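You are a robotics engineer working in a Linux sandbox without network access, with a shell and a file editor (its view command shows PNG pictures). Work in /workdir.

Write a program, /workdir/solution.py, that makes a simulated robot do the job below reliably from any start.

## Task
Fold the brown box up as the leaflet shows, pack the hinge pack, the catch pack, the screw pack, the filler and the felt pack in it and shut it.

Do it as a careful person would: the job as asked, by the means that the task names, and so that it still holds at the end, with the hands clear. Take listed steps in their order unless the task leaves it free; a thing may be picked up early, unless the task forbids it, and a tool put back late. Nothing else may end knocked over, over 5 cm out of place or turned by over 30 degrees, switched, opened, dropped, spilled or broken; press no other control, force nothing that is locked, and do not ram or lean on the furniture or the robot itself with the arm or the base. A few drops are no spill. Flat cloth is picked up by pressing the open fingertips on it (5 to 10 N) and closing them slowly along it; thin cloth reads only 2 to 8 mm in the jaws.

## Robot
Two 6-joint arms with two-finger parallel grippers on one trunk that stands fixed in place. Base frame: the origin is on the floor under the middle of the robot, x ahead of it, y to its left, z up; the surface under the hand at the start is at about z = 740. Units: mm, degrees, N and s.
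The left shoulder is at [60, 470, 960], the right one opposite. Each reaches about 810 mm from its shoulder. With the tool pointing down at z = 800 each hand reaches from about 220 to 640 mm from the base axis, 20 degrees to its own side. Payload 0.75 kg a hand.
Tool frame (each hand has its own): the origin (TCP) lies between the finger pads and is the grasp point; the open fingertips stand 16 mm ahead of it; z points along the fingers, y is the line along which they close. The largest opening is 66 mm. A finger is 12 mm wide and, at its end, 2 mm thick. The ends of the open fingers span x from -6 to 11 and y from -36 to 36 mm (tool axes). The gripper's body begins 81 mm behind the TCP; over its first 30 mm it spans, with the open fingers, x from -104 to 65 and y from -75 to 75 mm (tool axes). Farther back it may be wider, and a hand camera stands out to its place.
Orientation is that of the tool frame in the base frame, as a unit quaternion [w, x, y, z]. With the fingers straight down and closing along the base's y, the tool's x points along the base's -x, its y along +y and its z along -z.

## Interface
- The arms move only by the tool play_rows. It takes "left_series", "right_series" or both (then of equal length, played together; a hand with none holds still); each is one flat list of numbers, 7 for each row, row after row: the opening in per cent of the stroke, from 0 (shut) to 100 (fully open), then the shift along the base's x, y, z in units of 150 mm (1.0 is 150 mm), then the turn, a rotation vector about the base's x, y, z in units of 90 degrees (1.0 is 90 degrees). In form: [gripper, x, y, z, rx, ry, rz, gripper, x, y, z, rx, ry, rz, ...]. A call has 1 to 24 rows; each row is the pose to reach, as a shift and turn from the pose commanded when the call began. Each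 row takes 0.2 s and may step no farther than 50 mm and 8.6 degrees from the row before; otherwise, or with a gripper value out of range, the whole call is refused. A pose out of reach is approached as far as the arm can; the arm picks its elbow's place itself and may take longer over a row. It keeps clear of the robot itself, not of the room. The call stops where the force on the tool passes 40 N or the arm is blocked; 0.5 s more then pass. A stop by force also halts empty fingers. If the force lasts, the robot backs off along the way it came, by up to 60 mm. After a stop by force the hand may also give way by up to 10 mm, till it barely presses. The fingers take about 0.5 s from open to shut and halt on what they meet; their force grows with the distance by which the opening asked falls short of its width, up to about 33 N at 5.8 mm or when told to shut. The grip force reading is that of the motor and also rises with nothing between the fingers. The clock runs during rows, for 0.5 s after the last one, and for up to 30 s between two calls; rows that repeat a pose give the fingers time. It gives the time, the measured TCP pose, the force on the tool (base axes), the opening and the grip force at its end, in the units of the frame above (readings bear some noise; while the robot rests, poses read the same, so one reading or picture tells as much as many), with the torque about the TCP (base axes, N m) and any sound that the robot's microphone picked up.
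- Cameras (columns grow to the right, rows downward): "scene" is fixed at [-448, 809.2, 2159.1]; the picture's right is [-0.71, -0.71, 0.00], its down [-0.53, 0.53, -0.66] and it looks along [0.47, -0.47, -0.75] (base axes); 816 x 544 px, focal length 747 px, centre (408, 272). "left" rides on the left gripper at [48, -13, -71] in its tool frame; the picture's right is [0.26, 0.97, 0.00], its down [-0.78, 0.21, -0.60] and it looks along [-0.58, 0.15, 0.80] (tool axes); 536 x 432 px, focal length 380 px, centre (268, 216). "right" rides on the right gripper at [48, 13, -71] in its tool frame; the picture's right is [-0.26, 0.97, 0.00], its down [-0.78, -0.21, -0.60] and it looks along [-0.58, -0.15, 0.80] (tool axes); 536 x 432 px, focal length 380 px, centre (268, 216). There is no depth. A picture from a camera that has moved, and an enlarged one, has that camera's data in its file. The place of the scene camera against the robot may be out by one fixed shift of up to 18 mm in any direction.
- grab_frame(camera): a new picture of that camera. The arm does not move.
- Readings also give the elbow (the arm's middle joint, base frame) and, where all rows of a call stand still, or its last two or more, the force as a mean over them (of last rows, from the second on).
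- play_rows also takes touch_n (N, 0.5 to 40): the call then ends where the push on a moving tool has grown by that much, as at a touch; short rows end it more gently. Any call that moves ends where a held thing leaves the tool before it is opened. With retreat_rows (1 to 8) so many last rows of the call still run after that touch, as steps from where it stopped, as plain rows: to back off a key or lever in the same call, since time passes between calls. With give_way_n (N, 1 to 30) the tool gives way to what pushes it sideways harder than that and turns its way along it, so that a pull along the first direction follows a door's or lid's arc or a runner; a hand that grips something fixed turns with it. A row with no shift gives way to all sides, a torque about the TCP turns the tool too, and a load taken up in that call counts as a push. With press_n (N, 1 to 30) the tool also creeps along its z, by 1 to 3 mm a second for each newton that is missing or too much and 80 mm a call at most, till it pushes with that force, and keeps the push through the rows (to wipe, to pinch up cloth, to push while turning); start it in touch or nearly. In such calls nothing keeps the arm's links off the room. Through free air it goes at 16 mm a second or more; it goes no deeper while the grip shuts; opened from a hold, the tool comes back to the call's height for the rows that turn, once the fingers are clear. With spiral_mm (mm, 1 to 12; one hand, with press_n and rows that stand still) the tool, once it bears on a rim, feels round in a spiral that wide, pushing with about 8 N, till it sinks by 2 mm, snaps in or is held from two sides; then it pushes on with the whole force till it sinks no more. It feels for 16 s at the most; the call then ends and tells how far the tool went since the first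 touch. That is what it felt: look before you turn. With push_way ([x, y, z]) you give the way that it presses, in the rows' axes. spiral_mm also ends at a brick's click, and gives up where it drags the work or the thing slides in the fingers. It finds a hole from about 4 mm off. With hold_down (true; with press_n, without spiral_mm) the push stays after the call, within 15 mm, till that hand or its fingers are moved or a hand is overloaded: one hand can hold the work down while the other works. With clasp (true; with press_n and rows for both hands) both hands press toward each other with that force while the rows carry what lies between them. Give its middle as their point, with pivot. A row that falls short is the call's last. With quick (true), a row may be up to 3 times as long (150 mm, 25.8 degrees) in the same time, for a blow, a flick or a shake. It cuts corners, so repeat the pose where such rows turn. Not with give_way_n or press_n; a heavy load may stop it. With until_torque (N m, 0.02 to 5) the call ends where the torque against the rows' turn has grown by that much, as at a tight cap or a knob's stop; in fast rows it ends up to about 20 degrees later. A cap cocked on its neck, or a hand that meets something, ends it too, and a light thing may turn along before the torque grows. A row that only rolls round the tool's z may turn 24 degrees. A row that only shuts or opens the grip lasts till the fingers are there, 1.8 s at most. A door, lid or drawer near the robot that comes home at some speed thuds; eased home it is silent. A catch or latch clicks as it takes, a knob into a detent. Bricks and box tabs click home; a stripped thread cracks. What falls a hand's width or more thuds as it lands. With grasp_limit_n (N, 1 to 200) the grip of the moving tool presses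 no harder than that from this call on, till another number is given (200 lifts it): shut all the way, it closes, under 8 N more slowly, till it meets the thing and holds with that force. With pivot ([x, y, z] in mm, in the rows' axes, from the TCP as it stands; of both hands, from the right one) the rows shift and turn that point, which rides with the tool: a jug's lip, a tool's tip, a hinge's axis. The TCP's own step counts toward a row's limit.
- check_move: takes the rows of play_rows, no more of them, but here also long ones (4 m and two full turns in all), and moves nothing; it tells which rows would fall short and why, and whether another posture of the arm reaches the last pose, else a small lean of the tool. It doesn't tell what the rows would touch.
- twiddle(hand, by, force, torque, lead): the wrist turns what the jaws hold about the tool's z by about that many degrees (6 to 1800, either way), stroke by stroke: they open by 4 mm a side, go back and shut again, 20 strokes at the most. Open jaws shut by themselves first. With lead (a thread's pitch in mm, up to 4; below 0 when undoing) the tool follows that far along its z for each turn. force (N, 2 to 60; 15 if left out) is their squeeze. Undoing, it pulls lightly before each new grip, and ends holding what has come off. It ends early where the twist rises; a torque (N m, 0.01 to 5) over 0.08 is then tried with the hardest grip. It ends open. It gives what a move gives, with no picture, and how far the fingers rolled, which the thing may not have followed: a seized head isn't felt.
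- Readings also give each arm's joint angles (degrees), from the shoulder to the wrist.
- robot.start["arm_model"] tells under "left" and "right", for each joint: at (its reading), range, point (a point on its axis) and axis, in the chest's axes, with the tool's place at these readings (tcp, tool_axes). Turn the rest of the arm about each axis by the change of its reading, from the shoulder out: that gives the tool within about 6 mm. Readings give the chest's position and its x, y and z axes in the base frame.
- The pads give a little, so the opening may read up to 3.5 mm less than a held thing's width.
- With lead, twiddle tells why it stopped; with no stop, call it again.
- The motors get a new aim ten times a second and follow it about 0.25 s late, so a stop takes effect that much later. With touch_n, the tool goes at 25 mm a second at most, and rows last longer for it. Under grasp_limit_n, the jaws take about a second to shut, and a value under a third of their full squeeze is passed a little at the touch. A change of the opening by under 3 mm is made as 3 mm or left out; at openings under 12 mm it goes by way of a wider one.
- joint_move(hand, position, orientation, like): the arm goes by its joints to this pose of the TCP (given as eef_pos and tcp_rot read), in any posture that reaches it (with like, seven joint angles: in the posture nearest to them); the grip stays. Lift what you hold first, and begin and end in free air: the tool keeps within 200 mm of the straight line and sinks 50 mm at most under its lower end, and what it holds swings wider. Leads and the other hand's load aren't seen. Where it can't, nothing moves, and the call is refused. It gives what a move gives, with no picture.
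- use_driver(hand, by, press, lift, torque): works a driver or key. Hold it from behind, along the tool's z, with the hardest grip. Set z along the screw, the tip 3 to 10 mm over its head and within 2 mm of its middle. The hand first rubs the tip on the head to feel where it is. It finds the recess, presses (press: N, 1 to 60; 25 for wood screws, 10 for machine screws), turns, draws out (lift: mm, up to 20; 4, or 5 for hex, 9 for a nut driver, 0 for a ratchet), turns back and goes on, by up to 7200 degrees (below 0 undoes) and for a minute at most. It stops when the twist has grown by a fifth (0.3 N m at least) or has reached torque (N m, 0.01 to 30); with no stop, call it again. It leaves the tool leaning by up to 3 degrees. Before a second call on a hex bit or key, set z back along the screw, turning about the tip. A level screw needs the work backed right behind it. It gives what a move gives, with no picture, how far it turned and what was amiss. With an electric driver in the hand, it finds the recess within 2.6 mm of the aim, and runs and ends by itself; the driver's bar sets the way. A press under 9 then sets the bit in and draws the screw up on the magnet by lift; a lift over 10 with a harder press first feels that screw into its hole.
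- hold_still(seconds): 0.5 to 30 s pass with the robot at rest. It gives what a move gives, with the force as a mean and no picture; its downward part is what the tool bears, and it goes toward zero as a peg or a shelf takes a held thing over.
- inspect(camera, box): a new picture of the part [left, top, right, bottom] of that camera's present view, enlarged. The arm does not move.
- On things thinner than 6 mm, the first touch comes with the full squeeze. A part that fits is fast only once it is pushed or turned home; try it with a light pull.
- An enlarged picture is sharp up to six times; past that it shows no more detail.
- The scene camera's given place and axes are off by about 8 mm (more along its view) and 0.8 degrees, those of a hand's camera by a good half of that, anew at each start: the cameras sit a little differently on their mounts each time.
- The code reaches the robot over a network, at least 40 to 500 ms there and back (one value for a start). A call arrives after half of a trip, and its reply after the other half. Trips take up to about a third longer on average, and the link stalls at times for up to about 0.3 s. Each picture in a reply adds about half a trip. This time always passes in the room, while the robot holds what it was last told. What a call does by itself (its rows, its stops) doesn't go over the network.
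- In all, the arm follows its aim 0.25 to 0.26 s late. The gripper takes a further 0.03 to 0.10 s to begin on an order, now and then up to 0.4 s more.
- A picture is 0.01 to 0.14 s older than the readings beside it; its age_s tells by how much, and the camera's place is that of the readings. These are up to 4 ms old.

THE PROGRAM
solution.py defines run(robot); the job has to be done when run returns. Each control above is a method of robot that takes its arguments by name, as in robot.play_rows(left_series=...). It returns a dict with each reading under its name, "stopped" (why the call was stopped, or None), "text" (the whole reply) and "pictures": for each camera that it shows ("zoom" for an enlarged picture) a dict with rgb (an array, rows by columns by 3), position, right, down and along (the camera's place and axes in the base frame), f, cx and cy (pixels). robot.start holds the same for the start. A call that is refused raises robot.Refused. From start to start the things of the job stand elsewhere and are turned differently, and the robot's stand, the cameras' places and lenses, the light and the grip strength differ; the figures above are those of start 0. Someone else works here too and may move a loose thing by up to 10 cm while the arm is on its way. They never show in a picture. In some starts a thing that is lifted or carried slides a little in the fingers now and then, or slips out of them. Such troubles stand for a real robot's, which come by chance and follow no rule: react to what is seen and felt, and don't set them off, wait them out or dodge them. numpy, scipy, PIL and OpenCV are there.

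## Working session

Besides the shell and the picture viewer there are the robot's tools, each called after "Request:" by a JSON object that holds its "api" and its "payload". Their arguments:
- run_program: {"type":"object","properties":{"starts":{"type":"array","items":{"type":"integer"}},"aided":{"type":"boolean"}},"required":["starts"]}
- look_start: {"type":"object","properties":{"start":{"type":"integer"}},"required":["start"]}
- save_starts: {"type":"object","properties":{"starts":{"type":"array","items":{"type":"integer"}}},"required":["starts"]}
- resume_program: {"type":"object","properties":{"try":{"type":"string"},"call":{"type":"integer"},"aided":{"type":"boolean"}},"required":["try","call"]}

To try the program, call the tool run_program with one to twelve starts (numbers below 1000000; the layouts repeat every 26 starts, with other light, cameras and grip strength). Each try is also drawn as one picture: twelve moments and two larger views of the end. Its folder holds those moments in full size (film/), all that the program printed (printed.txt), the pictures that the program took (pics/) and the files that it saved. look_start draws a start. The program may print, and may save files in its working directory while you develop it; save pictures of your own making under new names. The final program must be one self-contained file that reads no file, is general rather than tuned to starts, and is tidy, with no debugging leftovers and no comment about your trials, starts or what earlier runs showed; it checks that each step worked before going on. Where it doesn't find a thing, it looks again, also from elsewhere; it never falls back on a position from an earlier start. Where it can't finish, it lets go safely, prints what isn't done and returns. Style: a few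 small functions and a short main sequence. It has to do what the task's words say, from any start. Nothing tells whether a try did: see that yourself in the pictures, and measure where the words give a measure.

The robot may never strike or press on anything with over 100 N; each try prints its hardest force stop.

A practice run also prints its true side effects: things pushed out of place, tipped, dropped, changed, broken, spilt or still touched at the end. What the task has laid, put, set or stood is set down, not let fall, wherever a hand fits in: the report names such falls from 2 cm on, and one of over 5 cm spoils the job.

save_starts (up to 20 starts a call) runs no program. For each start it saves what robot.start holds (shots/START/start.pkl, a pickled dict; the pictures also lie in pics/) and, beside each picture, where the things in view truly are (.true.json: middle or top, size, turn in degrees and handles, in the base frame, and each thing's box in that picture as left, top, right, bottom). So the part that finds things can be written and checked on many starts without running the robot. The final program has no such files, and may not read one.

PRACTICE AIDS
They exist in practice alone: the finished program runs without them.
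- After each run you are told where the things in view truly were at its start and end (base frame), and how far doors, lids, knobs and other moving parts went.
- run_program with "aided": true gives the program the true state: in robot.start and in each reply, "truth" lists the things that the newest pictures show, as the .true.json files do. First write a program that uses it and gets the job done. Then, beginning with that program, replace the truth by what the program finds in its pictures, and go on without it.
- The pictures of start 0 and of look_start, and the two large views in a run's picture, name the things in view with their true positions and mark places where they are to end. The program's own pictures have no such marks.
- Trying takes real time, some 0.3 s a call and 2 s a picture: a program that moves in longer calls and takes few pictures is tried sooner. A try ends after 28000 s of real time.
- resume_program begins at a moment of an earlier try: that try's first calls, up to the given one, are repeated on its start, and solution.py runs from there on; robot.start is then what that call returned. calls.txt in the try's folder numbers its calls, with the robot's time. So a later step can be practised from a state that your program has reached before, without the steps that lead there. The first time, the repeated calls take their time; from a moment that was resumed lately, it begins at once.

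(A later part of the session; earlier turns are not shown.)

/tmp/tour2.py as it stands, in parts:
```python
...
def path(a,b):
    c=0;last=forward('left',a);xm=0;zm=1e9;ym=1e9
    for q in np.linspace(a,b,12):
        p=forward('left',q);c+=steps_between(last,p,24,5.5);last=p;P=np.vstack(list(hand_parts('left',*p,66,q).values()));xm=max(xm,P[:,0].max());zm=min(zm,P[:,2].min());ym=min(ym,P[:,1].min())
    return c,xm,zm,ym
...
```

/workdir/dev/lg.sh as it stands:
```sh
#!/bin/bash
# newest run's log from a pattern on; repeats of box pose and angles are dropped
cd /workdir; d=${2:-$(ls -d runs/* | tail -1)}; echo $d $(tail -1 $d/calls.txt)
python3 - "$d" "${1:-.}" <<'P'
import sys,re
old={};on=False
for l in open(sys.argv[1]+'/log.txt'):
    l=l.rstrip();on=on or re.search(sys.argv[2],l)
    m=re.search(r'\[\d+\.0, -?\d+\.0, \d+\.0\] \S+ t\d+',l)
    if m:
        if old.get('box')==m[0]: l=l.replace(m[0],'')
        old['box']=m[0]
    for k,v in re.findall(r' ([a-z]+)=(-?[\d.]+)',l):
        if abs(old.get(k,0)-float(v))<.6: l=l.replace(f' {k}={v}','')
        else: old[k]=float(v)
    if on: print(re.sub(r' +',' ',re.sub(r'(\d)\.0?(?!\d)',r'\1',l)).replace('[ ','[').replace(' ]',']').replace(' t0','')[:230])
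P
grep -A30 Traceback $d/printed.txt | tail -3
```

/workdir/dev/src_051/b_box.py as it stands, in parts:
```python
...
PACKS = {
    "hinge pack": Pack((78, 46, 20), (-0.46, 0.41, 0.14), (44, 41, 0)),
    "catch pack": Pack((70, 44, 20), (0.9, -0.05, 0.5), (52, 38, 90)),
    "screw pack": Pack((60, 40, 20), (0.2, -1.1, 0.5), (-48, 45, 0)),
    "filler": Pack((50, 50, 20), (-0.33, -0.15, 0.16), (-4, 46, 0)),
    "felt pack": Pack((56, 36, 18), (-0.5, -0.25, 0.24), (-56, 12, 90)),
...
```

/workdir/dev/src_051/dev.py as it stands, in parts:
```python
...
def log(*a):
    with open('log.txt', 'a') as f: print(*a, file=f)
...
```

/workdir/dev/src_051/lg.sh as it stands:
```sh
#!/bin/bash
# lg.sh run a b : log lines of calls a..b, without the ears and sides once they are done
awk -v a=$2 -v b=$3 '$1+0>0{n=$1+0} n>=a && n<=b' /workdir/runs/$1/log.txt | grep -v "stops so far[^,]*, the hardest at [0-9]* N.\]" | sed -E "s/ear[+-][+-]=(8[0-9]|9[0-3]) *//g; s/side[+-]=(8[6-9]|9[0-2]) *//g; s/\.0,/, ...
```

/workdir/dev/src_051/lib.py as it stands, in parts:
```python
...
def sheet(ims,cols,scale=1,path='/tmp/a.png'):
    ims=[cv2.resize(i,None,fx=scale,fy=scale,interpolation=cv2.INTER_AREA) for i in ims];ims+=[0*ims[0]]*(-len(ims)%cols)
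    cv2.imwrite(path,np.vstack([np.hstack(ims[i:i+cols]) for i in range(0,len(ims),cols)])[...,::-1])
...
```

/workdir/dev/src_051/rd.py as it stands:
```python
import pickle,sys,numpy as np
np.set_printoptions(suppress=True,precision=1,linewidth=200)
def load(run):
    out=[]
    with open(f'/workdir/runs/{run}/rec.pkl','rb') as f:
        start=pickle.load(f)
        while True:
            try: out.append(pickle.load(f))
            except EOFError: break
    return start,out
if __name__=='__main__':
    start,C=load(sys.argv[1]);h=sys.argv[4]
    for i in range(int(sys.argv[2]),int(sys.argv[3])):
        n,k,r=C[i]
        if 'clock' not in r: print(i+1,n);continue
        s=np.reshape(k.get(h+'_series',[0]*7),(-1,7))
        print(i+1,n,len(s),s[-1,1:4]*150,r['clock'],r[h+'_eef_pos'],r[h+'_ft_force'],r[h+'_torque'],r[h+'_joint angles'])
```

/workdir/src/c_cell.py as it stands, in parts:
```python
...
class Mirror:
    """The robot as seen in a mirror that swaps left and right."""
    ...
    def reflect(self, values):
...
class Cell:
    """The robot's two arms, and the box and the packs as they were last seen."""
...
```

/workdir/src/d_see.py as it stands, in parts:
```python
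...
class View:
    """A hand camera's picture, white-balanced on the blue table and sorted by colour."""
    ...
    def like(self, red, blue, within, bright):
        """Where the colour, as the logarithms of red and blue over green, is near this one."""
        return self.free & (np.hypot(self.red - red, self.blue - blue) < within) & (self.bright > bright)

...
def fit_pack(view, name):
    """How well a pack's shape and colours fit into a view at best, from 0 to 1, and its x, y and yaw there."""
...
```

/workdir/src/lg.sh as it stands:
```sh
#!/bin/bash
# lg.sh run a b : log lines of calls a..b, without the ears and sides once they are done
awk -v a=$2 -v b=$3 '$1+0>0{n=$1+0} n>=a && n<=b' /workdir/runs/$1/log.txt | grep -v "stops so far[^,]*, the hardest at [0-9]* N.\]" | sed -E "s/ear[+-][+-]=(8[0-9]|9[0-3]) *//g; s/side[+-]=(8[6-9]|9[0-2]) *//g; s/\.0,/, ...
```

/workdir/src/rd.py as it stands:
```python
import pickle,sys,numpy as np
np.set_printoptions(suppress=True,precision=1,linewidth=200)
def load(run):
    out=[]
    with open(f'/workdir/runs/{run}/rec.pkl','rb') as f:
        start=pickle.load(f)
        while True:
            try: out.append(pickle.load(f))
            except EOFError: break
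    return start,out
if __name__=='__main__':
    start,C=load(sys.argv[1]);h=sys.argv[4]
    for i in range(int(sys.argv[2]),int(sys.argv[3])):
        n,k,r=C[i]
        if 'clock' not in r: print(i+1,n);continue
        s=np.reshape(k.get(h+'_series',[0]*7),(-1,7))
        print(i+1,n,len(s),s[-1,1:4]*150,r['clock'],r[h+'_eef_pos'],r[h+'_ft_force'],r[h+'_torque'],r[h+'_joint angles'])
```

Request:
{"api": "run_program", "payload": {"starts": [0,2,14,3,5,6,8,10,11,13], "aided": true}}

```text
start 0: the program ran to its end; ended at 1749 s after 892 calls; force stops 0; side effects: none; picture: runs/053_start0/film.png
truly, at the start (base frame, mm): brown box middle [432.0, -39.0, 741.0], turned 22.0 degrees; hinge pack middle [407.0, 461.0, 750.0], turned 33.0 degrees; brown box inside top [432.0, -38.0, 743.0], turned 22.0 degrees; catch pack middle [476.0, -358.0, 750.0], turned 123.0 degrees; screw pack middle [516.0, 342.0, 750.0], turned 31.0 degrees; filler middle [407.0, -471.0, 750.0], turned -64.0 degrees; felt pack middle [344.0, -310.0, 749.0], turned 24.0 degrees; brown box left front ear middle [360.0, -205.0, 741.0], turned to -0.0 degrees (shut 90.0, open 0.0); brown box inner wall middle [501.0, -214.0, 741.0], turned to -0.0 degrees (shut 90.0, open 0.0); brown box wall top middle [491.0, -186.0, 741.0], turned to -0.0 degrees (shut 90.0, open 0.0); brown box front wall middle [480.0, -159.0, 741.0], turned to -0.0 degrees (shut 90.0, open 0.0); brown box back wall middle [385.0, 80.0, 741.0], turned to -0.0 degrees (shut 90.0, open 0.0); brown box lid middle [340.0, 194.0, 741.0], turned to -0.0 degrees (shut 90.0, open 0.0); brown box left side middle [313.0, -86.0, 741.0], turned to 0.0 degrees (shut 90.0, open 0.0); brown box left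 back ear middle [266.0, 32.0, 741.0], turned to 0.0 degrees (shut 90.0, open 0.0); brown box left lid wing middle [229.0, 154.0, 741.0], turned to 0.0 degrees (shut 90.0, open 0.0)
truly, at the end (base frame, mm): felt pack middle [365.0, -378.0, 749.0], turned 79.0 degrees; brown box wall top middle [388.0, -104.0, 795.0], turned to 81.9 degrees (shut 90.0, open 0.0); brown box front wall middle [388.0, -107.0, 768.0], turned to 89.5 degrees (shut 90.0, open 0.0); brown box inner wall middle [388.0, -100.0, 769.0], turned to 97.3 degrees (shut 90.0, open 0.0); brown box back wall middle [388.0, 97.0, 768.0], turned to 89.1 degrees (shut 90.0, open 0.0); brown box lid middle [388.0, 0.0, 791.0], turned to 92.9 degrees (shut 90.0, open 0.0); brown box right side middle [490.0, -6.0, 768.0], turned to 89.5 degrees (shut 90.0, open 0.0); brown box left lid wing middle [294.0, -2.0, 770.0], turned to 97.3 degrees (shut 90.0, open 0.0); brown box left side middle [286.0, -5.0, 768.0], turned to 89.5 degrees (shut 90.0, open 0.0)
truly, parts that move: brown box left front ear turns from 90 (shut) to 0 (open) degrees: -0 at the start, -36 to 141.8 on the way, 89.6 at the end; brown box inner wall turns from 90 (shut) to 0 (open) degrees: -0 at the start, -0 to 110.8 on the way, 97.3 at the end; brown box wall top turns from 90 (shut) to 0 (open) degrees: -0 at the start, -0 to 98.3 on the way, 81.9 at the end; brown box front wall turns from 90 (shut) to 0 (open) degrees: -0 at the start, -0 to 90.6 on the way, 89.5 at the end; brown box back wall turns from 90 (shut) to 0 (open) degrees: -0 at the start, -0.3 to 90.5 on the way, 89.1 at the end; brown box lid turns from 90 (shut) to 0 (open) degrees: -0 at the start, -2.5 to 92.9 on the way, 92.9 at the end; brown box left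 side turns from 90 (shut) to 0 (open) degrees: 0 at the start, 0 to 148.7 on the way, 89.5 at the end; brown box left back ear turns from 90 (shut) to 0 (open) degrees: 0 at the start, -36 to 142.9 on the way, 89.6 at the end
While trying to pack the hinge pack: stopped in row 5 (left hand): the held thing left the tool; the commanded pose is now the measured one

start 2: the program ran to its end; ended at 1747 s after 951 calls; force stops 0; side effects: none; picture: runs/053_start2/film.png
truly, at the start (base frame, mm): brown box middle [468.0, 38.0, 741.0], turned 156.0 degrees; hinge pack middle [289.0, 433.0, 750.0], turned 8.0 degrees; catch pack middle [321.0, -406.0, 750.0], turned 109.0 degrees; screw pack middle [565.0, 418.0, 750.0], turned -169.0 degrees; filler middle [578.0, -290.0, 750.0], turned -135.0 degrees; felt pack middle [665.0, -335.0, 749.0], turned -153.0 degrees; brown box right front ear middle [404.0, 207.0, 741.0], turned to -0.0 degrees (shut 90.0, open 0.0); brown box right side middle [351.0, 91.0, 741.0], turned to 0.0 degrees (shut 90.0, open 0.0); brown box front wall middle [521.0, 155.0, 741.0], turned to -0.0 degrees (shut 90.0, open 0.0); brown box lid middle [364.0, -191.0, 741.0], turned to 0.0 degrees (shut 90.0, open 0.0); brown box wall top middle [533.0, 182.0, 741.0], turned to -0.0 degrees (shut 90.0, open 0.0); brown box inner wall middle [545.0, 209.0, 741.0], turned to 0.0 degrees (shut 90.0, open 0.0); brown box left lid wing middle [470.0, -243.0, 741.0], turned to 0.0 degrees (shut 90.0, open 0.0); brown box lid flap middle [315.0, -299.0, 741.0], turned to 0.0 degrees (shut 90.0, open 0.0); brown box back wall middle [415.0, -79.0, 741.0], turned to -0.0 degrees (shut 90.0, open 0.0); brown box right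 lid wing middle [255.0, -145.0, 741.0], turned to 0.0 degrees (shut 90.0, open 0.0)
truly, at the end (base frame, mm): brown box wall top middle [390.0, 104.0, 795.0], turned to 84.3 degrees (shut 90.0, open 0.0); brown box front wall middle [390.0, 108.0, 768.0], turned to 89.5 degrees (shut 90.0, open 0.0); brown box inner wall middle [390.0, 100.0, 769.0], turned to 94.9 degrees (shut 90.0, open 0.0); brown box back wall middle [391.0, -96.0, 768.0], turned to 89.5 degrees (shut 90.0, open 0.0); brown box lid middle [390.0, 0.0, 791.0], turned to 92.5 degrees (shut 90.0, open 0.0); brown box left lid wing middle [485.0, 3.0, 770.0], turned to 97.5 degrees (shut 90.0, open 0.0); brown box left side middle [492.0, 6.0, 768.0], turned to 89.8 degrees (shut 90.0, open 0.0); brown box right lid wing middle [296.0, 3.0, 770.0], turned to 96.6 degrees (shut 90.0, open 0.0); brown box right side middle [289.0, 6.0, 768.0], turned to 89.5 degrees (shut 90.0, open 0.0)
truly, parts that move: brown box right front ear turns from 90 (shut) to 0 (open) degrees: -0 at the start, -46.2 to 141.2 on the way, 89.6 at the end; brown box right side turns from 90 (shut) to 0 (open) degrees: 0 at the start, 0 to 151.2 on the way, 89.5 at the end; brown box front wall turns from 90 (shut) to 0 (open) degrees: -0 at the start, -0 to 90.5 on the way, 89.5 at the end; brown box lid turns from 90 (shut) to 0 (open) degrees: 0 at the start, -2.4 to 92.5 on the way, 92.5 at the end; brown box wall top turns from 90 (shut) to 0 (open) degrees: -0 at the start, -0 to 97.9 on the way, 84.3 at the end; brown box inner wall turns from 90 (shut) to 0 (open) degrees: 0 at the start, 0 to 110.2 on the way, 94.9 at the end; brown box left lid wing turns from 90 (shut) to 0 (open) degrees: 0 at the start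, 0 to 164.4 on the way, 97.5 at the end; brown box lid flap turns from 90 (shut) to 0 (open) degrees: 0 at the start, -9.5 to 113.7 on the way, 87.6 at the end
While trying to move the filler aside: the filler is not between the fingers
While trying to pack the felt pack: not to be found: felt pack
While trying to pack the felt pack: not to be found: felt pack
While trying to pack the felt pack: not to be found: felt pack

start 14: the program ran to its end; ended at 1620 s after 818 calls; force stops 1, the hardest at 40 N; side effects: none; picture: runs/053_start14/film.png
truly, at the start (base frame, mm): brown box middle [422.0, 117.0, 741.0], turned 158.0 degrees; hinge pack middle [359.0, 513.0, 750.0], turned -87.0 degrees; brown box inside top [422.0, 116.0, 743.0], turned 158.0 degrees; catch pack middle [286.0, -439.0, 750.0], turned 72.0 degrees; screw pack middle [617.0, 378.0, 750.0], turned 10.0 degrees; filler middle [639.0, -210.0, 750.0], turned -22.0 degrees; felt pack middle [714.0, -359.0, 749.0], turned -150.0 degrees; wide door rail middle [383.0, -903.0, 755.0], turned -90.0 degrees; brown box right side middle [303.0, 164.0, 741.0], turned to 0.0 degrees (shut 90.0, open 0.0); brown box right front ear middle [350.0, 283.0, 741.0], turned to -0.0 degrees (shut 90.0, open 0.0); brown box front wall middle [469.0, 237.0, 741.0], turned to -0.0 degrees (shut 90.0, open 0.0); brown box wall top middle [480.0, 264.0, 741.0], turned to -0.0 degrees (shut 90.0, open 0.0); brown box inner wall middle [491.0, 292.0, 741.0], turned to 0.0 degrees (shut 90.0, open 0.0); narrow door rail middle [383.0, -978.0, 755.0], turned -90.0 degrees; brown box right back ear middle [256.0, 46.0, 741.0], turned to 0.0 degrees (shut 90.0, open 0.0); brown box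 back wall middle [375.0, -2.0, 741.0], turned to -0.0 degrees (shut 90.0, open 0.0)
truly, at the end (base frame, mm): brown box wall top middle [393.0, 99.0, 795.0], turned to 84.9 degrees (shut 90.0, open 0.0); brown box back wall middle [392.0, -102.0, 768.0], turned to 87.8 degrees (shut 90.0, open 0.0); brown box front wall middle [393.0, 103.0, 768.0], turned to 89.5 degrees (shut 90.0, open 0.0); brown box inner wall middle [393.0, 96.0, 769.0], turned to 94.3 degrees (shut 90.0, open 0.0); brown box lid middle [393.0, -6.0, 791.0], turned to 94.2 degrees (shut 90.0, open 0.0); brown box left lid wing middle [486.0, -4.0, 770.0], turned to 98.9 degrees (shut 90.0, open 0.0); brown box right lid wing middle [298.0, -2.0, 770.0], turned to 96.1 degrees (shut 90.0, open 0.0); brown box left side middle [494.0, 0.0, 768.0], turned to 89.9 degrees (shut 90.0, open 0.0); brown box right side middle [291.0, 2.0, 768.0], turned to 89.6 degrees (shut 90.0, open 0.0)
truly, parts that move: brown box right side turns from 90 (shut) to 0 (open) degrees: 0 at the start, 0 to 152.6 on the way, 89.6 at the end; brown box right front ear turns from 90 (shut) to 0 (open) degrees: -0 at the start, -51 to 147.7 on the way, 89.6 at the end; brown box front wall turns from 90 (shut) to 0 (open) degrees: -0 at the start, -0 to 90.5 on the way, 89.5 at the end; brown box wall top turns from 90 (shut) to 0 (open) degrees: -0 at the start, -0 to 98.2 on the way, 84.9 at the end; brown box inner wall turns from 90 (shut) to 0 (open) degrees: 0 at the start, 0 to 110.8 on the way, 94.3 at the end; brown box right back ear turns from 90 (shut) to 0 (open) degrees: 0 at the start, -51 to 144.1 on the way, 89.5 at the end; brown box back wall turns from 90 (shut) to 0 (open) degrees: -0 at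 the start, -0.4 to 90.5 on the way, 87.8 at the end; brown box left front ear turns from 90 (shut) to 0 (open) degrees: -0 at the start, -75.1 to 145.2 on the way, 89.6 at the end
While trying to move the box: stopped in row 4 (right hand): the force on the tool passed its limit at 40 N (the readings are from after the stop); the commanded pose is now the measured one

start 3: the program ran to its end; ended at 1813 s after 1057 calls; force stops 0; side effects: none; picture: runs/053_start3/film.png
truly, at the start (base frame, mm): brown box middle [443.0, 4.0, 741.0], turned -163.0 degrees; hinge pack middle [336.0, 322.0, 750.0], turned -19.0 degrees; brown box inside top [444.0, 3.0, 743.0], turned -163.0 degrees; catch pack middle [391.0, -407.0, 750.0], turned 102.0 degrees; screw pack middle [468.0, 445.0, 750.0], turned -107.0 degrees; filler middle [684.0, -392.0, 750.0], turned -176.0 degrees; felt pack middle [316.0, -300.0, 749.0], turned 162.0 degrees; brown box right front ear middle [284.0, 89.0, 741.0], turned to -0.0 degrees (shut 90.0, open 0.0); brown box front wall middle [406.0, 127.0, 741.0], turned to -0.0 degrees (shut 90.0, open 0.0); brown box wall top middle [398.0, 156.0, 741.0], turned to -0.0 degrees (shut 90.0, open 0.0); brown box inner wall middle [389.0, 184.0, 741.0], turned to 0.0 degrees (shut 90.0, open 0.0); brown box right side middle [321.0, -33.0, 741.0], turned to 0.0 degrees (shut 90.0, open 0.0); brown box left front ear middle [529.0, 163.0, 741.0], turned to -0.0 degrees (shut 90.0, open 0.0); brown box right back ear middle [358.0, -155.0, 741.0], turned to 0.0 degrees (shut 90.0, open 0.0); brown box left side middle [566.0, 41.0, 741.0], turned to 0.0 degrees (shut 90.0, open 0.0); brown box right lid wing middle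 [404.0, -274.0, 741.0], turned to 0.0 degrees (shut 90.0, open 0.0)
truly, at the end (base frame, mm): brown box wall top middle [394.0, 96.0, 795.0], turned to 85.7 degrees (shut 90.0, open 0.0); brown box back wall middle [390.0, -105.0, 768.0], turned to 88.8 degrees (shut 90.0, open 0.0); brown box front wall middle [394.0, 99.0, 768.0], turned to 89.5 degrees (shut 90.0, open 0.0); brown box inner wall middle [394.0, 92.0, 769.0], turned to 93.5 degrees (shut 90.0, open 0.0); brown box lid middle [392.0, -9.0, 791.0], turned to 93.1 degrees (shut 90.0, open 0.0); brown box left lid wing middle [486.0, -7.0, 770.0], turned to 98.6 degrees (shut 90.0, open 0.0); brown box right lid wing middle [298.0, -4.0, 770.0], turned to 97.0 degrees (shut 90.0, open 0.0); brown box left side middle [494.0, -4.0, 768.0], turned to 89.7 degrees (shut 90.0, open 0.0); brown box right side middle [291.0, -1.0, 768.0], turned to 89.5 degrees (shut 90.0, open 0.0)
truly, parts that move: brown box right front ear turns from 90 (shut) to 0 (open) degrees: -0 at the start, -44.4 to 153.1 on the way, 89.6 at the end; brown box front wall turns from 90 (shut) to 0 (open) degrees: -0 at the start, -0 to 90.5 on the way, 89.5 at the end; brown box wall top turns from 90 (shut) to 0 (open) degrees: -0 at the start, -0.2 to 98.2 on the way, 85.7 at the end; brown box inner wall turns from 90 (shut) to 0 (open) degrees: 0 at the start, -0.3 to 110 on the way, 93.5 at the end; brown box right side turns from 90 (shut) to 0 (open) degrees: 0 at the start, 0 to 150.8 on the way, 89.5 at the end; brown box left front ear turns from 90 (shut) to 0 (open) degrees: -0 at the start, -40.7 to 145 on the way, 89.6 at the end; brown box right back ear turns from 90 (shut) to 0 (open) degrees: 0 at the start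, -44.4 to 137.1 on the way, 89.5 at the end; brown box left side turns from 90 (shut) to 0 (open) degrees: 0 at the start, 0 to 150 on the way, 89.7 at the end
While trying to fold the far side: the right hand cannot reach [550. -45. 792.]
While trying to pack the felt pack: not to be found: felt pack
While trying to pack the felt pack: not to be found: felt pack
While trying to pack the felt pack: not to be found: felt pack

start 5: the program ran to its end; ended at 924 s after 505 calls; force stops 0; side effects: fit catches on the floor; picture: runs/053_start5/film.png
truly, at the start (base frame, mm): brown box middle [412.0, 92.0, 741.0], turned 176.0 degrees; hinge pack middle [317.0, 453.0, 750.0], turned -11.0 degrees; brown box inside top [411.0, 90.0, 743.0], turned 176.0 degrees; catch pack middle [334.0, -372.0, 750.0], turned 124.0 degrees; screw pack middle [498.0, 401.0, 750.0], turned 179.0 degrees; filler middle [540.0, -317.0, 750.0], turned 50.0 degrees; felt pack middle [433.0, -365.0, 749.0], turned -45.0 degrees; brown box front wall middle [420.0, 220.0, 741.0], turned to -0.0 degrees (shut 90.0, open 0.0); brown box wall top middle [421.0, 250.0, 741.0], turned to -0.0 degrees (shut 90.0, open 0.0); brown box inner wall middle [423.0, 279.0, 741.0], turned to 0.0 degrees (shut 90.0, open 0.0); brown box right front ear middle [292.0, 227.0, 741.0], turned to -0.0 degrees (shut 90.0, open 0.0); brown box left front ear middle [547.0, 211.0, 741.0], turned to -0.0 degrees (shut 90.0, open 0.0); brown box right side middle [284.0, 100.0, 741.0], turned to 0.0 degrees (shut 90.0, open 0.0); brown box left side middle [540.0, 84.0, 741.0], turned to 0.0 degrees (shut 90.0, open 0.0); brown box right lid wing middle [278.0, -155.0, 741.0],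 turned to 0.0 degrees (shut 90.0, open 0.0); brown box lid middle [396.0, -159.0, 741.0], turned to 0.0 degrees (shut 90.0, open 0.0)
truly, at the end (base frame, mm): brown box middle [451.0, -359.0, 751.0], turned 152.0 degrees; hinge pack middle [317.0, 453.0, 750.0], turned -11.0 degrees; brown box inside top [451.0, -360.0, 752.0], turned 152.0 degrees; screw pack middle [498.0, 401.0, 750.0], turned 179.0 degrees; filler middle [547.0, -482.0, 750.0], turned 131.0 degrees; brown box right side middle [363.0, -310.0, 779.0], turned to 90.0 degrees (shut 90.0, open 0.0); brown box right back ear middle [342.0, -414.0, 786.0], turned to 83.5 degrees (shut 90.0, open 0.0); brown box inner wall middle [504.0, -261.0, 795.0], turned to 61.4 degrees (shut 90.0, open 0.0); brown box right front ear middle [435.0, -236.0, 771.0], turned to 87.5 degrees (shut 90.0, open 0.0); brown box wall top middle [515.0, -238.0, 785.0], turned to 55.8 degrees (shut 90.0, open 0.0); brown box left back ear middle [470.0, -480.0, 784.0], turned to 84.1 degrees (shut 90.0, open 0.0); brown box left side middle [543.0, -404.0, 776.0], turned to 89.9 degrees (shut 90.0, open 0.0); brown box front wall middle [507.0, -253.0, 762.0], turned to 50.9 degrees (shut 90.0, open 0.0); brown box back wall middle [392.0, -472.0, 759.0], turned to -3.1 degrees (shut 90.0, open 0.0); brown box left front ear middle [563.0, -303.0, 769.0], turned to 87.2 degrees (shut 90.0, open 0.0); brown box lid middle [335.0, -581.0, 758.0], turned to -2.8 degrees (shut 90.0, open 0.0)
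truly, parts that move: brown box front wall turns from 90 (shut) to 0 (open) degrees: -0 at the start, -0 to 90.5 on the way, 50.9 at the end; brown box wall top turns from 90 (shut) to 0 (open) degrees: -0 at the start, -0 to 98.2 on the way, 55.8 at the end; brown box inner wall turns from 90 (shut) to 0 (open) degrees: 0 at the start, 0 to 110.1 on the way, 61.4 at the end; brown box right front ear turns from 90 (shut) to 0 (open) degrees: -0 at the start, -52.7 to 148.4 on the way, 87.5 at the end; brown box left front ear turns from 90 (shut) to 0 (open) degrees: -0 at the start, -73.8 to 146.1 on the way, 87.2 at the end; brown box right side turns from 90 (shut) to 0 (open) degrees: 0 at the start, 0 to 153 on the way, 90 at the end; brown box left side turns from 90 (shut) to 0 (open) degrees: 0 at the start, 0 to 159.4 on the way, 89.9 at the end; brown box right lid wing turns from 90 (shut) to 0 (open) degrees: 0 at the start, 0 to 0.3 on the way, 0.2 at the end
While trying to roll the front wall: a hand could not get where it was sent
While trying to move the box: the left hand cannot reach [435.  82. 989.]
While trying to move the box: the left hand cannot reach [436.  82. 989.]
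While trying to move the box: the left hand cannot reach [436.  82. 989.]
While trying to move the box: the left hand cannot reach [436.  82. 989.]
While trying to move the box: the left hand cannot reach [436.  82. 989.]
While trying to move the box: the left hand cannot reach [437.  83. 989.]
While trying to move the box: the left hand cannot reach [444.  63. 968.]
Stopped: could not move the box. Not done: fold lid, pack the box, shut the box

start 6: the program ran to its end; ended at 1330 s after 779 calls; force stops 0; side effects: none; picture: runs/053_start6/film.png
truly, at the start (base frame, mm): brown box middle [421.0, -54.0, 741.0], turned 171.0 degrees; hinge pack middle [365.0, 342.0, 750.0], turned 180.0 degrees; brown box inside top [421.0, -56.0, 743.0], turned 171.0 degrees; catch pack middle [410.0, -580.0, 750.0], turned 99.0 degrees; screw pack middle [376.0, 232.0, 750.0], turned -108.0 degrees; filler middle [609.0, -388.0, 750.0], turned 121.0 degrees; felt pack middle [676.0, -508.0, 749.0], turned 146.0 degrees; brown box right side middle [294.0, -35.0, 741.0], turned to 0.0 degrees (shut 90.0, open 0.0); brown box right front ear middle [314.0, 91.0, 741.0], turned to -0.0 degrees (shut 90.0, open 0.0); brown box front wall middle [440.0, 73.0, 741.0], turned to -0.0 degrees (shut 90.0, open 0.0); brown box wall top middle [445.0, 102.0, 741.0], turned to -0.0 degrees (shut 90.0, open 0.0); brown box lid middle [384.0, -303.0, 741.0], turned to 0.0 degrees (shut 90.0, open 0.0); brown box inner wall middle [449.0, 131.0, 741.0], turned to -0.0 degrees (shut 90.0, open 0.0); brown box left lid wing middle [500.0, -324.0, 741.0], turned to 0.0 degrees (shut 90.0, open 0.0); brown box lid flap middle [366.0, -420.0, 741.0], turned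 to 0.0 degrees (shut 90.0, open 0.0); brown box right back ear middle [276.0, -161.0, 741.0], turned to 0.0 degrees (shut 90.0, open 0.0)
truly, at the end (base frame, mm): brown box wall top middle [398.0, 96.0, 795.0], turned to 84.0 degrees (shut 90.0, open 0.0); brown box back wall middle [397.0, -105.0, 768.0], turned to 87.7 degrees (shut 90.0, open 0.0); brown box front wall middle [398.0, 100.0, 768.0], turned to 89.5 degrees (shut 90.0, open 0.0); brown box inner wall middle [398.0, 93.0, 769.0], turned to 95.2 degrees (shut 90.0, open 0.0); brown box lid flap middle [398.0, 88.0, 768.0], turned to 86.2 degrees (shut 90.0, open 0.0); brown box lid middle [398.0, -9.0, 792.0], turned to 93.7 degrees (shut 90.0, open 0.0); brown box left lid wing middle [492.0, -7.0, 771.0], turned to 98.0 degrees (shut 90.0, open 0.0); brown box right lid wing middle [303.0, -5.0, 771.0], turned to 96.2 degrees (shut 90.0, open 0.0); brown box left side middle [499.0, -3.0, 768.0], turned to 89.5 degrees (shut 90.0, open 0.0); brown box right side middle [296.0, -1.0, 768.0], turned to 89.7 degrees (shut 90.0, open 0.0)
truly, parts that move: brown box right side turns from 90 (shut) to 0 (open) degrees: 0 at the start, 0 to 150.9 on the way, 89.7 at the end; brown box right front ear turns from 90 (shut) to 0 (open) degrees: -0 at the start, -45.1 to 148.8 on the way, 89.6 at the end; brown box front wall turns from 90 (shut) to 0 (open) degrees: -0 at the start, -0 to 90.5 on the way, 89.5 at the end; brown box wall top turns from 90 (shut) to 0 (open) degrees: -0 at the start, -0.4 to 98.2 on the way, 84 at the end; brown box lid turns from 90 (shut) to 0 (open) degrees: 0 at the start, -2.3 to 93.7 on the way, 93.7 at the end; brown box inner wall turns from 90 (shut) to 0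 (open) degrees: -0 at the start, -0.5 to 109.4 on the way, 95.2 at the end; brown box left lid wing turns from 90 (shut) to 0 (open) degrees: 0 at the start, 0 to 164.9 on the way, 98 at the end; brown box lid flap turns from 90 (shut) to 0 (open) degrees: 0 at the start, -8.5 to 106.2 on the way, 86.2 at the end

start 8: the program ran to its end; ended at 808 s after 431 calls; force stops 0; side effects: none; picture: runs/053_start8/film.png
truly, at the start (base frame, mm): brown box middle [468.0, 31.0, 741.0], turned 160.0 degrees; hinge pack middle [496.0, 341.0, 750.0], turned -167.0 degrees; brown box inside top [468.0, 29.0, 743.0], turned 160.0 degrees; catch pack middle [675.0, -322.0, 750.0], turned 95.0 degrees; screw pack middle [625.0, 399.0, 750.0], turned 32.0 degrees; filler middle [511.0, -556.0, 750.0], turned -68.0 degrees; felt pack middle [432.0, -441.0, 749.0], turned 124.0 degrees; brown box lid middle [384.0, -206.0, 741.0], turned to 0.0 degrees (shut 90.0, open 0.0); brown box lid flap middle [344.0, -317.0, 741.0], turned to 0.0 degrees (shut 90.0, open 0.0); brown box left lid wing middle [494.0, -249.0, 741.0], turned to 0.0 degrees (shut 90.0, open 0.0); brown box right lid wing middle [272.0, -169.0, 741.0], turned to 0.0 degrees (shut 90.0, open 0.0); brown box back wall middle [425.0, -90.0, 741.0], turned to -0.0 degrees (shut 90.0, open 0.0); brown box right side middle [348.0, 74.0, 741.0], turned to 0.0 degrees (shut 90.0, open 0.0); brown box right front ear middle [391.0, 194.0, 741.0], turned to -0.0 degrees (shut 90.0, open 0.0); brown box left back ear middle [546.0, -132.0, 741.0], turned to 0.0 degrees (shut 90.0, open 0.0); brown box right back ear middle [305.0, -46.0, 741.0], turned to 0.0 degrees (shut 90.0, open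 0.0)
truly, at the end (base frame, mm): brown box middle [411.0, -11.0, 741.0], turned 178.0 degrees; hinge pack middle [496.0, 341.0, 750.0], turned -167.0 degrees; brown box inside top [411.0, -13.0, 743.0], turned 178.0 degrees; catch pack middle [348.0, -488.0, 750.0], turned 89.0 degrees; screw pack middle [410.0, 376.0, 750.0], turned -83.0 degrees; filler middle [511.0, -556.0, 750.0], turned -68.0 degrees; felt pack middle [447.0, -482.0, 749.0], turned -100.0 degrees; brown box lid flap middle [400.0, -380.0, 742.0], turned to 0.2 degrees (shut 90.0, open 0.0); brown box lid middle [403.0, -262.0, 741.0], turned to -0.0 degrees (shut 90.0, open 0.0); brown box left lid wing middle [521.0, -269.0, 742.0], turned to 0.4 degrees (shut 90.0, open 0.0); brown box right lid wing middle [285.0, -262.0, 742.0], turned to 0.0 degrees (shut 90.0, open 0.0); brown box inner wall middle [417.0, 177.0, 742.0], turned to -0.0 degrees (shut 90.0, open 0.0); brown box wall top middle [416.0, 147.0, 742.0], turned to -0.0 degrees (shut 90.0, open 0.0); brown box back wall middle [407.0, -139.0, 741.0], turned to 0.0 degrees (shut 90.0, open 0.0); brown box left back ear middle [481.0, -112.0, 769.0], turned to 88.6 degrees (shut 90.0, open 0.0); brown box right back ear middle [335.0, -109.0, 769.0], turned to 85.1 degrees (shut 90.0, open 0.0)
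truly, parts that move: brown box lid turns from 90 (shut) to 0 (open) degrees: 0 at the start, 0 to 0.1 on the way, -0 at the end; brown box lid flap turns from 90 (shut) to 0 (open) degrees: 0 at the start, 0 to 0.3 on the way, 0.2 at the end; brown box left lid wing turns from 90 (shut) to 0 (open) degrees: 0 at the start, 0 to 0.6 on the way, 0.4 at the end; brown box right lid wing turns from 90 (shut) to 0 (open) degrees: 0 at the start, 0 to 0 on the way, 0 at the end; brown box back wall turns from 90 (shut) to 0 (open) degrees: -0 at the start, -0.4 to 0.2 on the way, 0 at the end; brown box right side turns from 90 (shut) to 0 (open) degrees: 0 at the start, -0.4 to 147.4 on the way, 88.3 at the end; brown box right front ear turns from 90 (shut) to 0 (open) degrees: -0 at the start, -30.4 to 147.6 on the way, 88 at the end; brown box left back ear turns from 90 (shut) to 0 (open) degrees: 0 at the start, -70.7 to 150 on the way, 88.6 at the end
Stopped: could not fold an ear. Not done: fold tray, fold lid, pack the box, shut the box

start 10: the program ran to its end; ended at 1898 s after 1124 calls; force stops 0; side effects: none; picture: runs/053_start10/film.png
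truly, at the start (base frame, mm): brown box middle [443.0, -11.0, 741.0], turned 165.0 degrees; hinge pack middle [679.0, 360.0, 750.0], turned -136.0 degrees; brown box inside top [443.0, -13.0, 743.0], turned 165.0 degrees; catch pack middle [614.0, -418.0, 750.0], turned -11.0 degrees; screw pack middle [381.0, 484.0, 750.0], turned -102.0 degrees; filler middle [470.0, -471.0, 750.0], turned 3.0 degrees; felt pack middle [320.0, -451.0, 749.0], turned 56.0 degrees; brown box lid middle [376.0, -254.0, 741.0], turned to 0.0 degrees (shut 90.0, open 0.0); brown box right lid wing middle [262.0, -226.0, 741.0], turned to 0.0 degrees (shut 90.0, open 0.0); brown box back wall middle [409.0, -135.0, 741.0], turned to -0.0 degrees (shut 90.0, open 0.0); brown box right back ear middle [286.0, -100.0, 741.0], turned to 0.0 degrees (shut 90.0, open 0.0); brown box lid flap middle [345.0, -368.0, 741.0], turned to 0.0 degrees (shut 90.0, open 0.0); brown box left lid wing middle [489.0, -288.0, 741.0], turned to 0.0 degrees (shut 90.0, open 0.0); brown box left back ear middle [533.0, -168.0, 741.0], turned to 0.0 degrees (shut 90.0, open 0.0); brown box right side middle [320.0, 23.0, 741.0], turned to 0.0 degrees (shut 90.0, open 0.0); brown box right front ear middle [354.0, 146.0, 741.0], turned to -0.0 degrees (shut 90.0, open 0.0)
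truly, at the end (base frame, mm): brown box wall top middle [391.0, 101.0, 795.0], turned to 84.2 degrees (shut 90.0, open 0.0); brown box back wall middle [391.0, -100.0, 768.0], turned to 87.8 degrees (shut 90.0, open 0.0); brown box front wall middle [391.0, 104.0, 768.0], turned to 89.5 degrees (shut 90.0, open 0.0); brown box inner wall middle [391.0, 97.0, 769.0], turned to 95.0 degrees (shut 90.0, open 0.0); brown box lid middle [391.0, -5.0, 791.0], turned to 94.2 degrees (shut 90.0, open 0.0); brown box right lid wing middle [296.0, -2.0, 770.0], turned to 95.4 degrees (shut 90.0, open 0.0); brown box left side middle [492.0, 2.0, 768.0], turned to 89.6 degrees (shut 90.0, open 0.0); brown box right side middle [289.0, 2.0, 768.0], turned to 89.6 degrees (shut 90.0, open 0.0)
truly, parts that move: brown box lid turns from 90 (shut) to 0 (open) degrees: 0 at the start, -2.5 to 94.2 on the way, 94.2 at the end; brown box right lid wing turns from 90 (shut) to 0 (open) degrees: 0 at the start, 0 to 160.2 on the way, 95.4 at the end; brown box back wall turns from 90 (shut) to 0 (open) degrees: -0 at the start, -0.5 to 90.5 on the way, 87.8 at the end; brown box right back ear turns from 90 (shut) to 0 (open) degrees: 0 at the start, -34.7 to 150 on the way, 89.5 at the end; brown box lid flap turns from 90 (shut) to 0 (open) degrees: 0 at the start, -10.1 to 112.7 on the way, 85.6 at the end; brown box left lid wing turns from 90 (shut) to 0 (open) degrees: 0 at the start, 0 to 168.7 on the way, 100.8 at the end; brown box left back ear turns from 90 (shut) to 0 (open) degrees: 0 at the start, -73 to 143.1 on the way, 89.5 at the end; brown box right side turns from 90 (shut) to 0 (open) degrees: 0 at the start, 0 to 148.4 on the way, 89.6 at the end
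While trying to roll the front wall: a hand could not get where it was sent
While trying to pack the felt pack: not to be found: felt pack
While trying to pack the felt pack: not to be found: felt pack
While trying to pack the felt pack: not to be found: felt pack
While trying to pack the felt pack: not to be found: felt pack
While trying to pack the felt pack: not to be found: felt pack
While trying to pack the felt pack: not to be found: felt pack
While trying to pack the felt pack: not to be found: felt pack

start 11: the program ran to its end; ended at 439 s after 286 calls; force stops 0; side effects: none; picture: runs/053_start11/film.png
truly, at the start (base frame, mm): brown box middle [449.0, -15.0, 741.0], turned -163.0 degrees; hinge pack middle [421.0, 401.0, 750.0], turned -51.0 degrees; brown box inside top [450.0, -17.0, 743.0], turned -163.0 degrees; catch pack middle [377.0, -456.0, 750.0], turned -89.0 degrees; screw pack middle [326.0, 285.0, 750.0], turned -136.0 degrees; filler middle [724.0, -305.0, 750.0], turned -132.0 degrees; felt pack middle [313.0, -398.0, 749.0], turned -97.0 degrees; brown box right lid wing middle [409.0, -293.0, 741.0], turned to 0.0 degrees (shut 90.0, open 0.0); brown box right front ear middle [290.0, 70.0, 741.0], turned to -0.0 degrees (shut 90.0, open 0.0); brown box front wall middle [413.0, 108.0, 741.0], turned to -0.0 degrees (shut 90.0, open 0.0); brown box wall top middle [404.0, 136.0, 741.0], turned to -0.0 degrees (shut 90.0, open 0.0); brown box right back ear middle [363.0, -174.0, 741.0], turned to 0.0 degrees (shut 90.0, open 0.0); brown box inner wall middle [396.0, 165.0, 741.0], turned to 0.0 degrees (shut 90.0, open 0.0); brown box lid middle [521.0, -256.0, 741.0], turned to 0.0 degrees (shut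 90.0, open 0.0); brown box back wall middle [486.0, -138.0, 741.0], turned to -0.0 degrees (shut 90.0, open 0.0); brown box right side middle [327.0, -52.0, 741.0], turned to 0.0 degrees (shut 90.0, open 0.0)
truly, at the end (base frame, mm): brown box middle [449.0, -15.0, 741.0], turned -163.0 degrees; hinge pack middle [421.0, 401.0, 750.0], turned -51.0 degrees; brown box inside top [450.0, -17.0, 743.0], turned -163.0 degrees; catch pack middle [372.0, -485.0, 750.0], turned -101.0 degrees; screw pack middle [514.0, 374.0, 750.0], turned 99.0 degrees; filler middle [724.0, -305.0, 750.0], turned -132.0 degrees; felt pack middle [466.0, -487.0, 749.0], turned -100.0 degrees; brown box right lid wing middle [409.0, -293.0, 741.0], turned to 0.0 degrees (shut 90.0, open 0.0); brown box lid middle [521.0, -256.0, 741.0], turned to 0.0 degrees (shut 90.0, open 0.0); brown box inner wall middle [396.0, 165.0, 741.0], turned to 0.0 degrees (shut 90.0, open 0.0); brown box lid flap middle [555.0, -369.0, 741.0], turned to 0.0 degrees (shut 90.0, open 0.0); brown box right back ear middle [363.0, -174.0, 741.0], turned to 0.0 degrees (shut 90.0, open 0.0); brown box wall top middle [404.0, 136.0, 741.0], turned to -0.0 degrees (shut 90.0, open 0.0); brown box back wall middle [486.0, -138.0, 741.0], turned to -0.0 degrees (shut 90.0, open 0.0); brown box front wall middle [413.0, 108.0, 741.0], turned to -0.0 degrees (shut 90.0, open 0.0); brown box left front ear middle [536.0, 144.0, 741.0], turned to -0.0 degrees (shut 90.0, open 0.0)
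truly, parts that move: brown box right lid wing turns from 90 (shut) to 0 (open) degrees: 0 at the start, 0 to 0 on the way, 0 at the end; brown box right front ear turns from 90 (shut) to 0 (open) degrees: -0 at the start, -0 to -0 on the way, -0 at the end; brown box front wall turns from 90 (shut) to 0 (open) degrees: -0 at the start, -0 to -0 on the way, -0 at the end; brown box wall top turns from 90 (shut) to 0 (open) degrees: -0 at the start, -0 to -0 on the way, -0 at the end; brown box right back ear turns from 90 (shut) to 0 (open) degrees: 0 at the start, 0 to 0 on the way, 0 at the end; brown box inner wall turns from 90 (shut) to 0 (open) degrees: 0 at the start, 0 to 0 on the way, 0 at the end; brown box lid turns from 90 (shut) to 0 (open) degrees: 0 at the start, 0 to 0 on the way, 0 at the end; brown box back wall turns from 90 (shut) to 0 (open) degrees: -0 at the start, -0 to -0 on the way, -0 at the end
While trying to move the filler aside: the filler does not lie still
While trying to move the filler aside: the filler does not lie still
While trying to move the filler aside: the filler does not lie still
While trying to move the filler aside: the filler does not lie still
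Stopped: could not move the filler aside. Not done: make room, fold tray, fold lid, pack the box, shut the box

start 13: the program ran to its end; ended at 1584 s after 789 calls; force stops 1, the hardest at 40 N; side effects: none; picture: runs/053_start13/film.png
truly, at the start (base frame, mm): brown box middle [448.0, 103.0, 741.0], turned 159.0 degrees; hinge pack middle [311.0, 301.0, 750.0], turned 10.0 degrees; brown box inside top [448.0, 102.0, 743.0], turned 159.0 degrees; catch pack middle [409.0, -501.0, 750.0], turned 56.0 degrees; screw pack middle [483.0, 411.0, 750.0], turned 64.0 degrees; filler middle [679.0, -486.0, 750.0], turned 141.0 degrees; felt pack middle [513.0, -368.0, 749.0], turned 26.0 degrees; brown box right side middle [329.0, 149.0, 741.0], turned to 0.0 degrees (shut 90.0, open 0.0); brown box right back ear middle [283.0, 30.0, 741.0], turned to 0.0 degrees (shut 90.0, open 0.0); brown box back wall middle [402.0, -16.0, 741.0], turned to -0.0 degrees (shut 90.0, open 0.0); brown box right front ear middle [374.0, 268.0, 741.0], turned to -0.0 degrees (shut 90.0, open 0.0); brown box front wall middle [494.0, 223.0, 741.0], turned to -0.0 degrees (shut 90.0, open 0.0); brown box right lid wing middle [247.0, -92.0, 741.0], turned to 0.0 degrees (shut 90.0, open 0.0); brown box wall top middle [505.0, 251.0, 741.0], turned to -0.0 degrees (shut 90.0, open 0.0); brown box left side middle [568.0, 57.0, 741.0], turned to 0.0 degrees (shut 90.0, open 0.0); brown box lid middle [358.0, -131.0, 741.0], turned to 0.0 degrees (shut 90.0, open 0.0)
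truly, at the end (base frame, mm): brown box middle [396.0, 3.0, 741.0], turned -180.0 degrees; brown box wall top middle [396.0, 101.0, 795.0], turned to 83.1 degrees (shut 90.0, open 0.0); brown box front wall middle [396.0, 105.0, 768.0], turned to 89.5 degrees (shut 90.0, open 0.0); brown box back wall middle [397.0, -99.0, 768.0], turned to 88.9 degrees (shut 90.0, open 0.0); brown box inner wall middle [396.0, 98.0, 769.0], turned to 96.1 degrees (shut 90.0, open 0.0); brown box lid middle [396.0, -3.0, 791.0], turned to 93.0 degrees (shut 90.0, open 0.0); brown box left lid wing middle [490.0, 0.0, 770.0], turned to 98.5 degrees (shut 90.0, open 0.0); brown box right lid wing middle [301.0, -1.0, 770.0], turned to 96.2 degrees (shut 90.0, open 0.0); brown box left side middle [498.0, 3.0, 768.0], turned to 89.5 degrees (shut 90.0, open 0.0); brown box right side middle [294.0, 2.0, 768.0], turned to 89.5 degrees (shut 90.0, open 0.0)
truly, parts that move: brown box right side turns from 90 (shut) to 0 (open) degrees: 0 at the start, 0 to 152.4 on the way, 89.5 at the end; brown box right back ear turns from 90 (shut) to 0 (open) degrees: 0 at the start, -50.3 to 141.6 on the way, 89.5 at the end; brown box back wall turns from 90 (shut) to 0 (open) degrees: -0 at the start, -0.5 to 90.5 on the way, 88.9 at the end; brown box right front ear turns from 90 (shut) to 0 (open) degrees: -0 at the start, -50.3 to 143.9 on the way, 89.6 at the end; brown box front wall turns from 90 (shut) to 0 (open) degrees: -0 at the start, -0 to 90.5 on the way, 89.5 at the end; brown box right lid wing turns from 90 (shut) to 0 (open) degrees: 0 at the start, 0 to 161 on the way, 96.2 at the end; brown box wall top turns from 90 (shut) to 0 (open) degrees: -0 at the start, -0 to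 98.2 on the way, 83.1 at the end; brown box left side turns from 90 (shut) to 0 (open) degrees: 0 at the start, 0 to 158.6 on the way, 89.5 at the end
While trying to move the box: stopped in row 4 (right hand): the force on the tool passed its limit at 40 N (the readings are from after the stop); the commanded pose is now the measured one
```

```bash
cd /workdir/src
for s in 0 2 3 10; do echo "== $s"; n=$(grep "STEP pack" ../runs/053_start$s/log.txt | head -1 | cut -d' ' -f1); ./lg.sh 053_start$s $n 2000 130 | grep "STEP\|TROUBLE\| pack felt\| pack filler"; done
```

```text
== 0
749 STEP pack the hinge pack
758 TROUBLE pack the hinge pack stopped in row 5 (left hand): the held thing left the tool; the commanded pose is now the measured
767 STEP pack the hinge pack
786 STEP pack the catch pack
808 STEP pack the screw pack
826 STEP pack the filler
829 pack filler [411.6 467.8 110.6] [407, -471, 750] -64.0 0
846 STEP shut the box
== 2
670 STEP pack the hinge pack
688 STEP pack the catch pack
708 STEP pack the screw pack
727 STEP pack the filler
730 pack filler [352.4 -482.6 5.6] [358, -478, 750] -50.0 0
746 STEP pack the felt pack
749 pack felt pack [543.2 -482.3 79.4] [548, -477, 749] -100.0 0
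763 STEP pack the felt pack
801 TROUBLE pack the felt pack not to be found: felt pack
810 STEP pack the felt pack
848 TROUBLE pack the felt pack not to be found: felt pack
857 STEP pack the felt pack
895 TROUBLE pack the felt pack not to be found: felt pack
904 STEP shut the box
== 3
768 STEP pack the hinge pack
788 STEP pack the catch pack
808 STEP pack the screw pack
828 STEP pack the filler
831 pack filler [549.4 -481.6 88.8] [544, -485, 750] -95.0 0
848 STEP pack the felt pack
851 pack felt pack [456.3 -480.5 80. ] [451, -484, 749] -101.0 0
868 STEP pack the felt pack
906 TROUBLE pack the felt pack not to be found: felt pack
915 STEP pack the felt pack
953 TROUBLE pack the felt pack not to be found: felt pack
962 STEP pack the felt pack
1000 TROUBLE pack the felt pack not to be found: felt pack
1009 STEP shut the box
== 10
653 STEP pack the hinge pack
671 STEP pack the catch pack
688 STEP pack the screw pack
706 STEP pack the filler
709 pack filler [465.2 -475.7 90.6] [470, -471, 750] 3.0 0
726 STEP pack the felt pack
729 pack felt pack [315.4 -453.8 55.6] [320, -451, 749] 56.0 0
746 STEP pack the felt pack
784 TROUBLE pack the felt pack not to be found: felt pack
793 STEP pack the felt pack
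831 TROUBLE pack the felt pack not to be found: felt pack
840 STEP pack the felt pack
878 TROUBLE pack the felt pack not to be found: felt pack
887 STEP pack the felt pack
925 TROUBLE pack the felt pack not to be found: felt pack
934 STEP pack the felt pack
972 TROUBLE pack the felt pack not to be found: felt pack
981 STEP pack the felt pack
1019 TROUBLE pack the felt pack not to be found: felt pack
1028 STEP pack the felt pack
1066 TROUBLE pack the felt pack not to be found: felt pack
1075 STEP shut the box
```

```bash
cd /workdir/src && cat > /tmp/w3.py <<'E'
exec(open('/workdir/src/lib.py').read())
from rd import load
# views straight from the record, with the calibration of the log
def rawviews(run):
    import re
    start,C=load(run);cal=[l for l in open(f'/workdir/runs/{run}/log.txt') if l.startswith('cal')][-2:]
    mirror=len([l for l in open(f'/workdir/runs/{run}/log.txt') if l.startswith('cal')])>2
    M=Mirror.__new__(Mirror);out=[];last=start;T={}
    class Robot: pass
    R=Robot();R.start=start;cell=Cell(R)
    for a,l in zip(cell.arms.values(),cal):
        v=np.array(re.findall(r'-?\d+\.?\d*',l),float);a.offset,a.shift,a.lens=v[:6],v[6:9],v[9:]
    for i,(n,k,r) in enumerate(C):
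        if isinstance(r,str): continue
        T={**T,**{t['name']:t for t in r.get('truth') or []}}
        if mirror: r=M.reflect(r);k=M.reflect(k)
        if n=='grab_frame': out.append((i+1,k['camera'],last,r['pictures'][k['camera']],T))
        elif 'left_eef_pos' in r: last=r
    return cell,out
E
cat /tmp/w3.py | sed 1d >> lib.py; cat > /tmp/w4.py <<'E'
import sys;sys.path.insert(0,'/workdir/src')
exec(open('/workdir/src/lib.py').read())
ims=[]
for run,call in (('053_start0',846),('053_start2',763),('053_start10',746)):
    cell,P=rawviews(run)
    for i,h,r,p,T in P:
        if call-4<i<=call:
            v=View(cell.arms[h],r,p);im=p['rgb'].copy();F={n:fit_pack(v,n) for n in PACKS}
            print(run,i,h,{n[:4]:(round(float(f),2),np.round(q).astype(int).tolist()) for n,(f,q) in F.items()})
            own=v.like(*PACKS['felt pack'].colour,35);im2=im.copy();im2[own]=(255,0,255)
            ims+=[im[100:360,100:460],im2[100:360,100:460]]
sheet(ims,4,1)
E
python3 /tmp/w4.py
```

```text
053_start0 844 left {'hing': (0.82, [426, -44, 1]), 'catc': (0.67, [423, 29, -18]), 'scre': (0.8, [334, -50, 183]), 'fill': (0.93, [383, 44, 112]), 'felt': (0.62, [413, 30, 165])}
053_start0 846 right {'hing': (0.81, [426, -36, 180]), 'catc': (0.71, [439, 12, 94]), 'scre': (0.91, [336, -41, 176]), 'fill': (0.87, [383, 48, 129]), 'felt': (0.61, [416, 57, 166])}
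053_start2 761 left {'hing': (0.77, [435, 24, 178]), 'catc': (0.69, [442, -11, 85]), 'scre': (0.74, [339, 26, 184]), 'fill': (0.93, [387, -50, 27]), 'felt': (0.65, [396, -62, 195])}
053_start2 763 right {'hing': (0.72, [442, 15, 93]), 'catc': (0.74, [441, -30, 91]), 'scre': (0.71, [340, 49, 176]), 'fill': (0.91, [387, -47, 110]), 'felt': (0.71, [395, -38, -9])}
053_start10 744 left {'hing': (0.69, [429, 27, 169]), 'catc': (0.79, [436, -41, 81]), 'scre': (0.75, [335, 29, 181]), 'fill': (0.9, [381, -46, 125]), 'felt': (0.69, [390, -55, 19])}
053_start10 746 right {'hing': (0.74, [423, 44, 2]), 'catc': (0.7, [427, -31, 51]), 'scre': (0.7, [336, 43, 34]), 'fill': (0.91, [379, -45, 168]), 'felt': (0.7, [325, 0, 86])}
```

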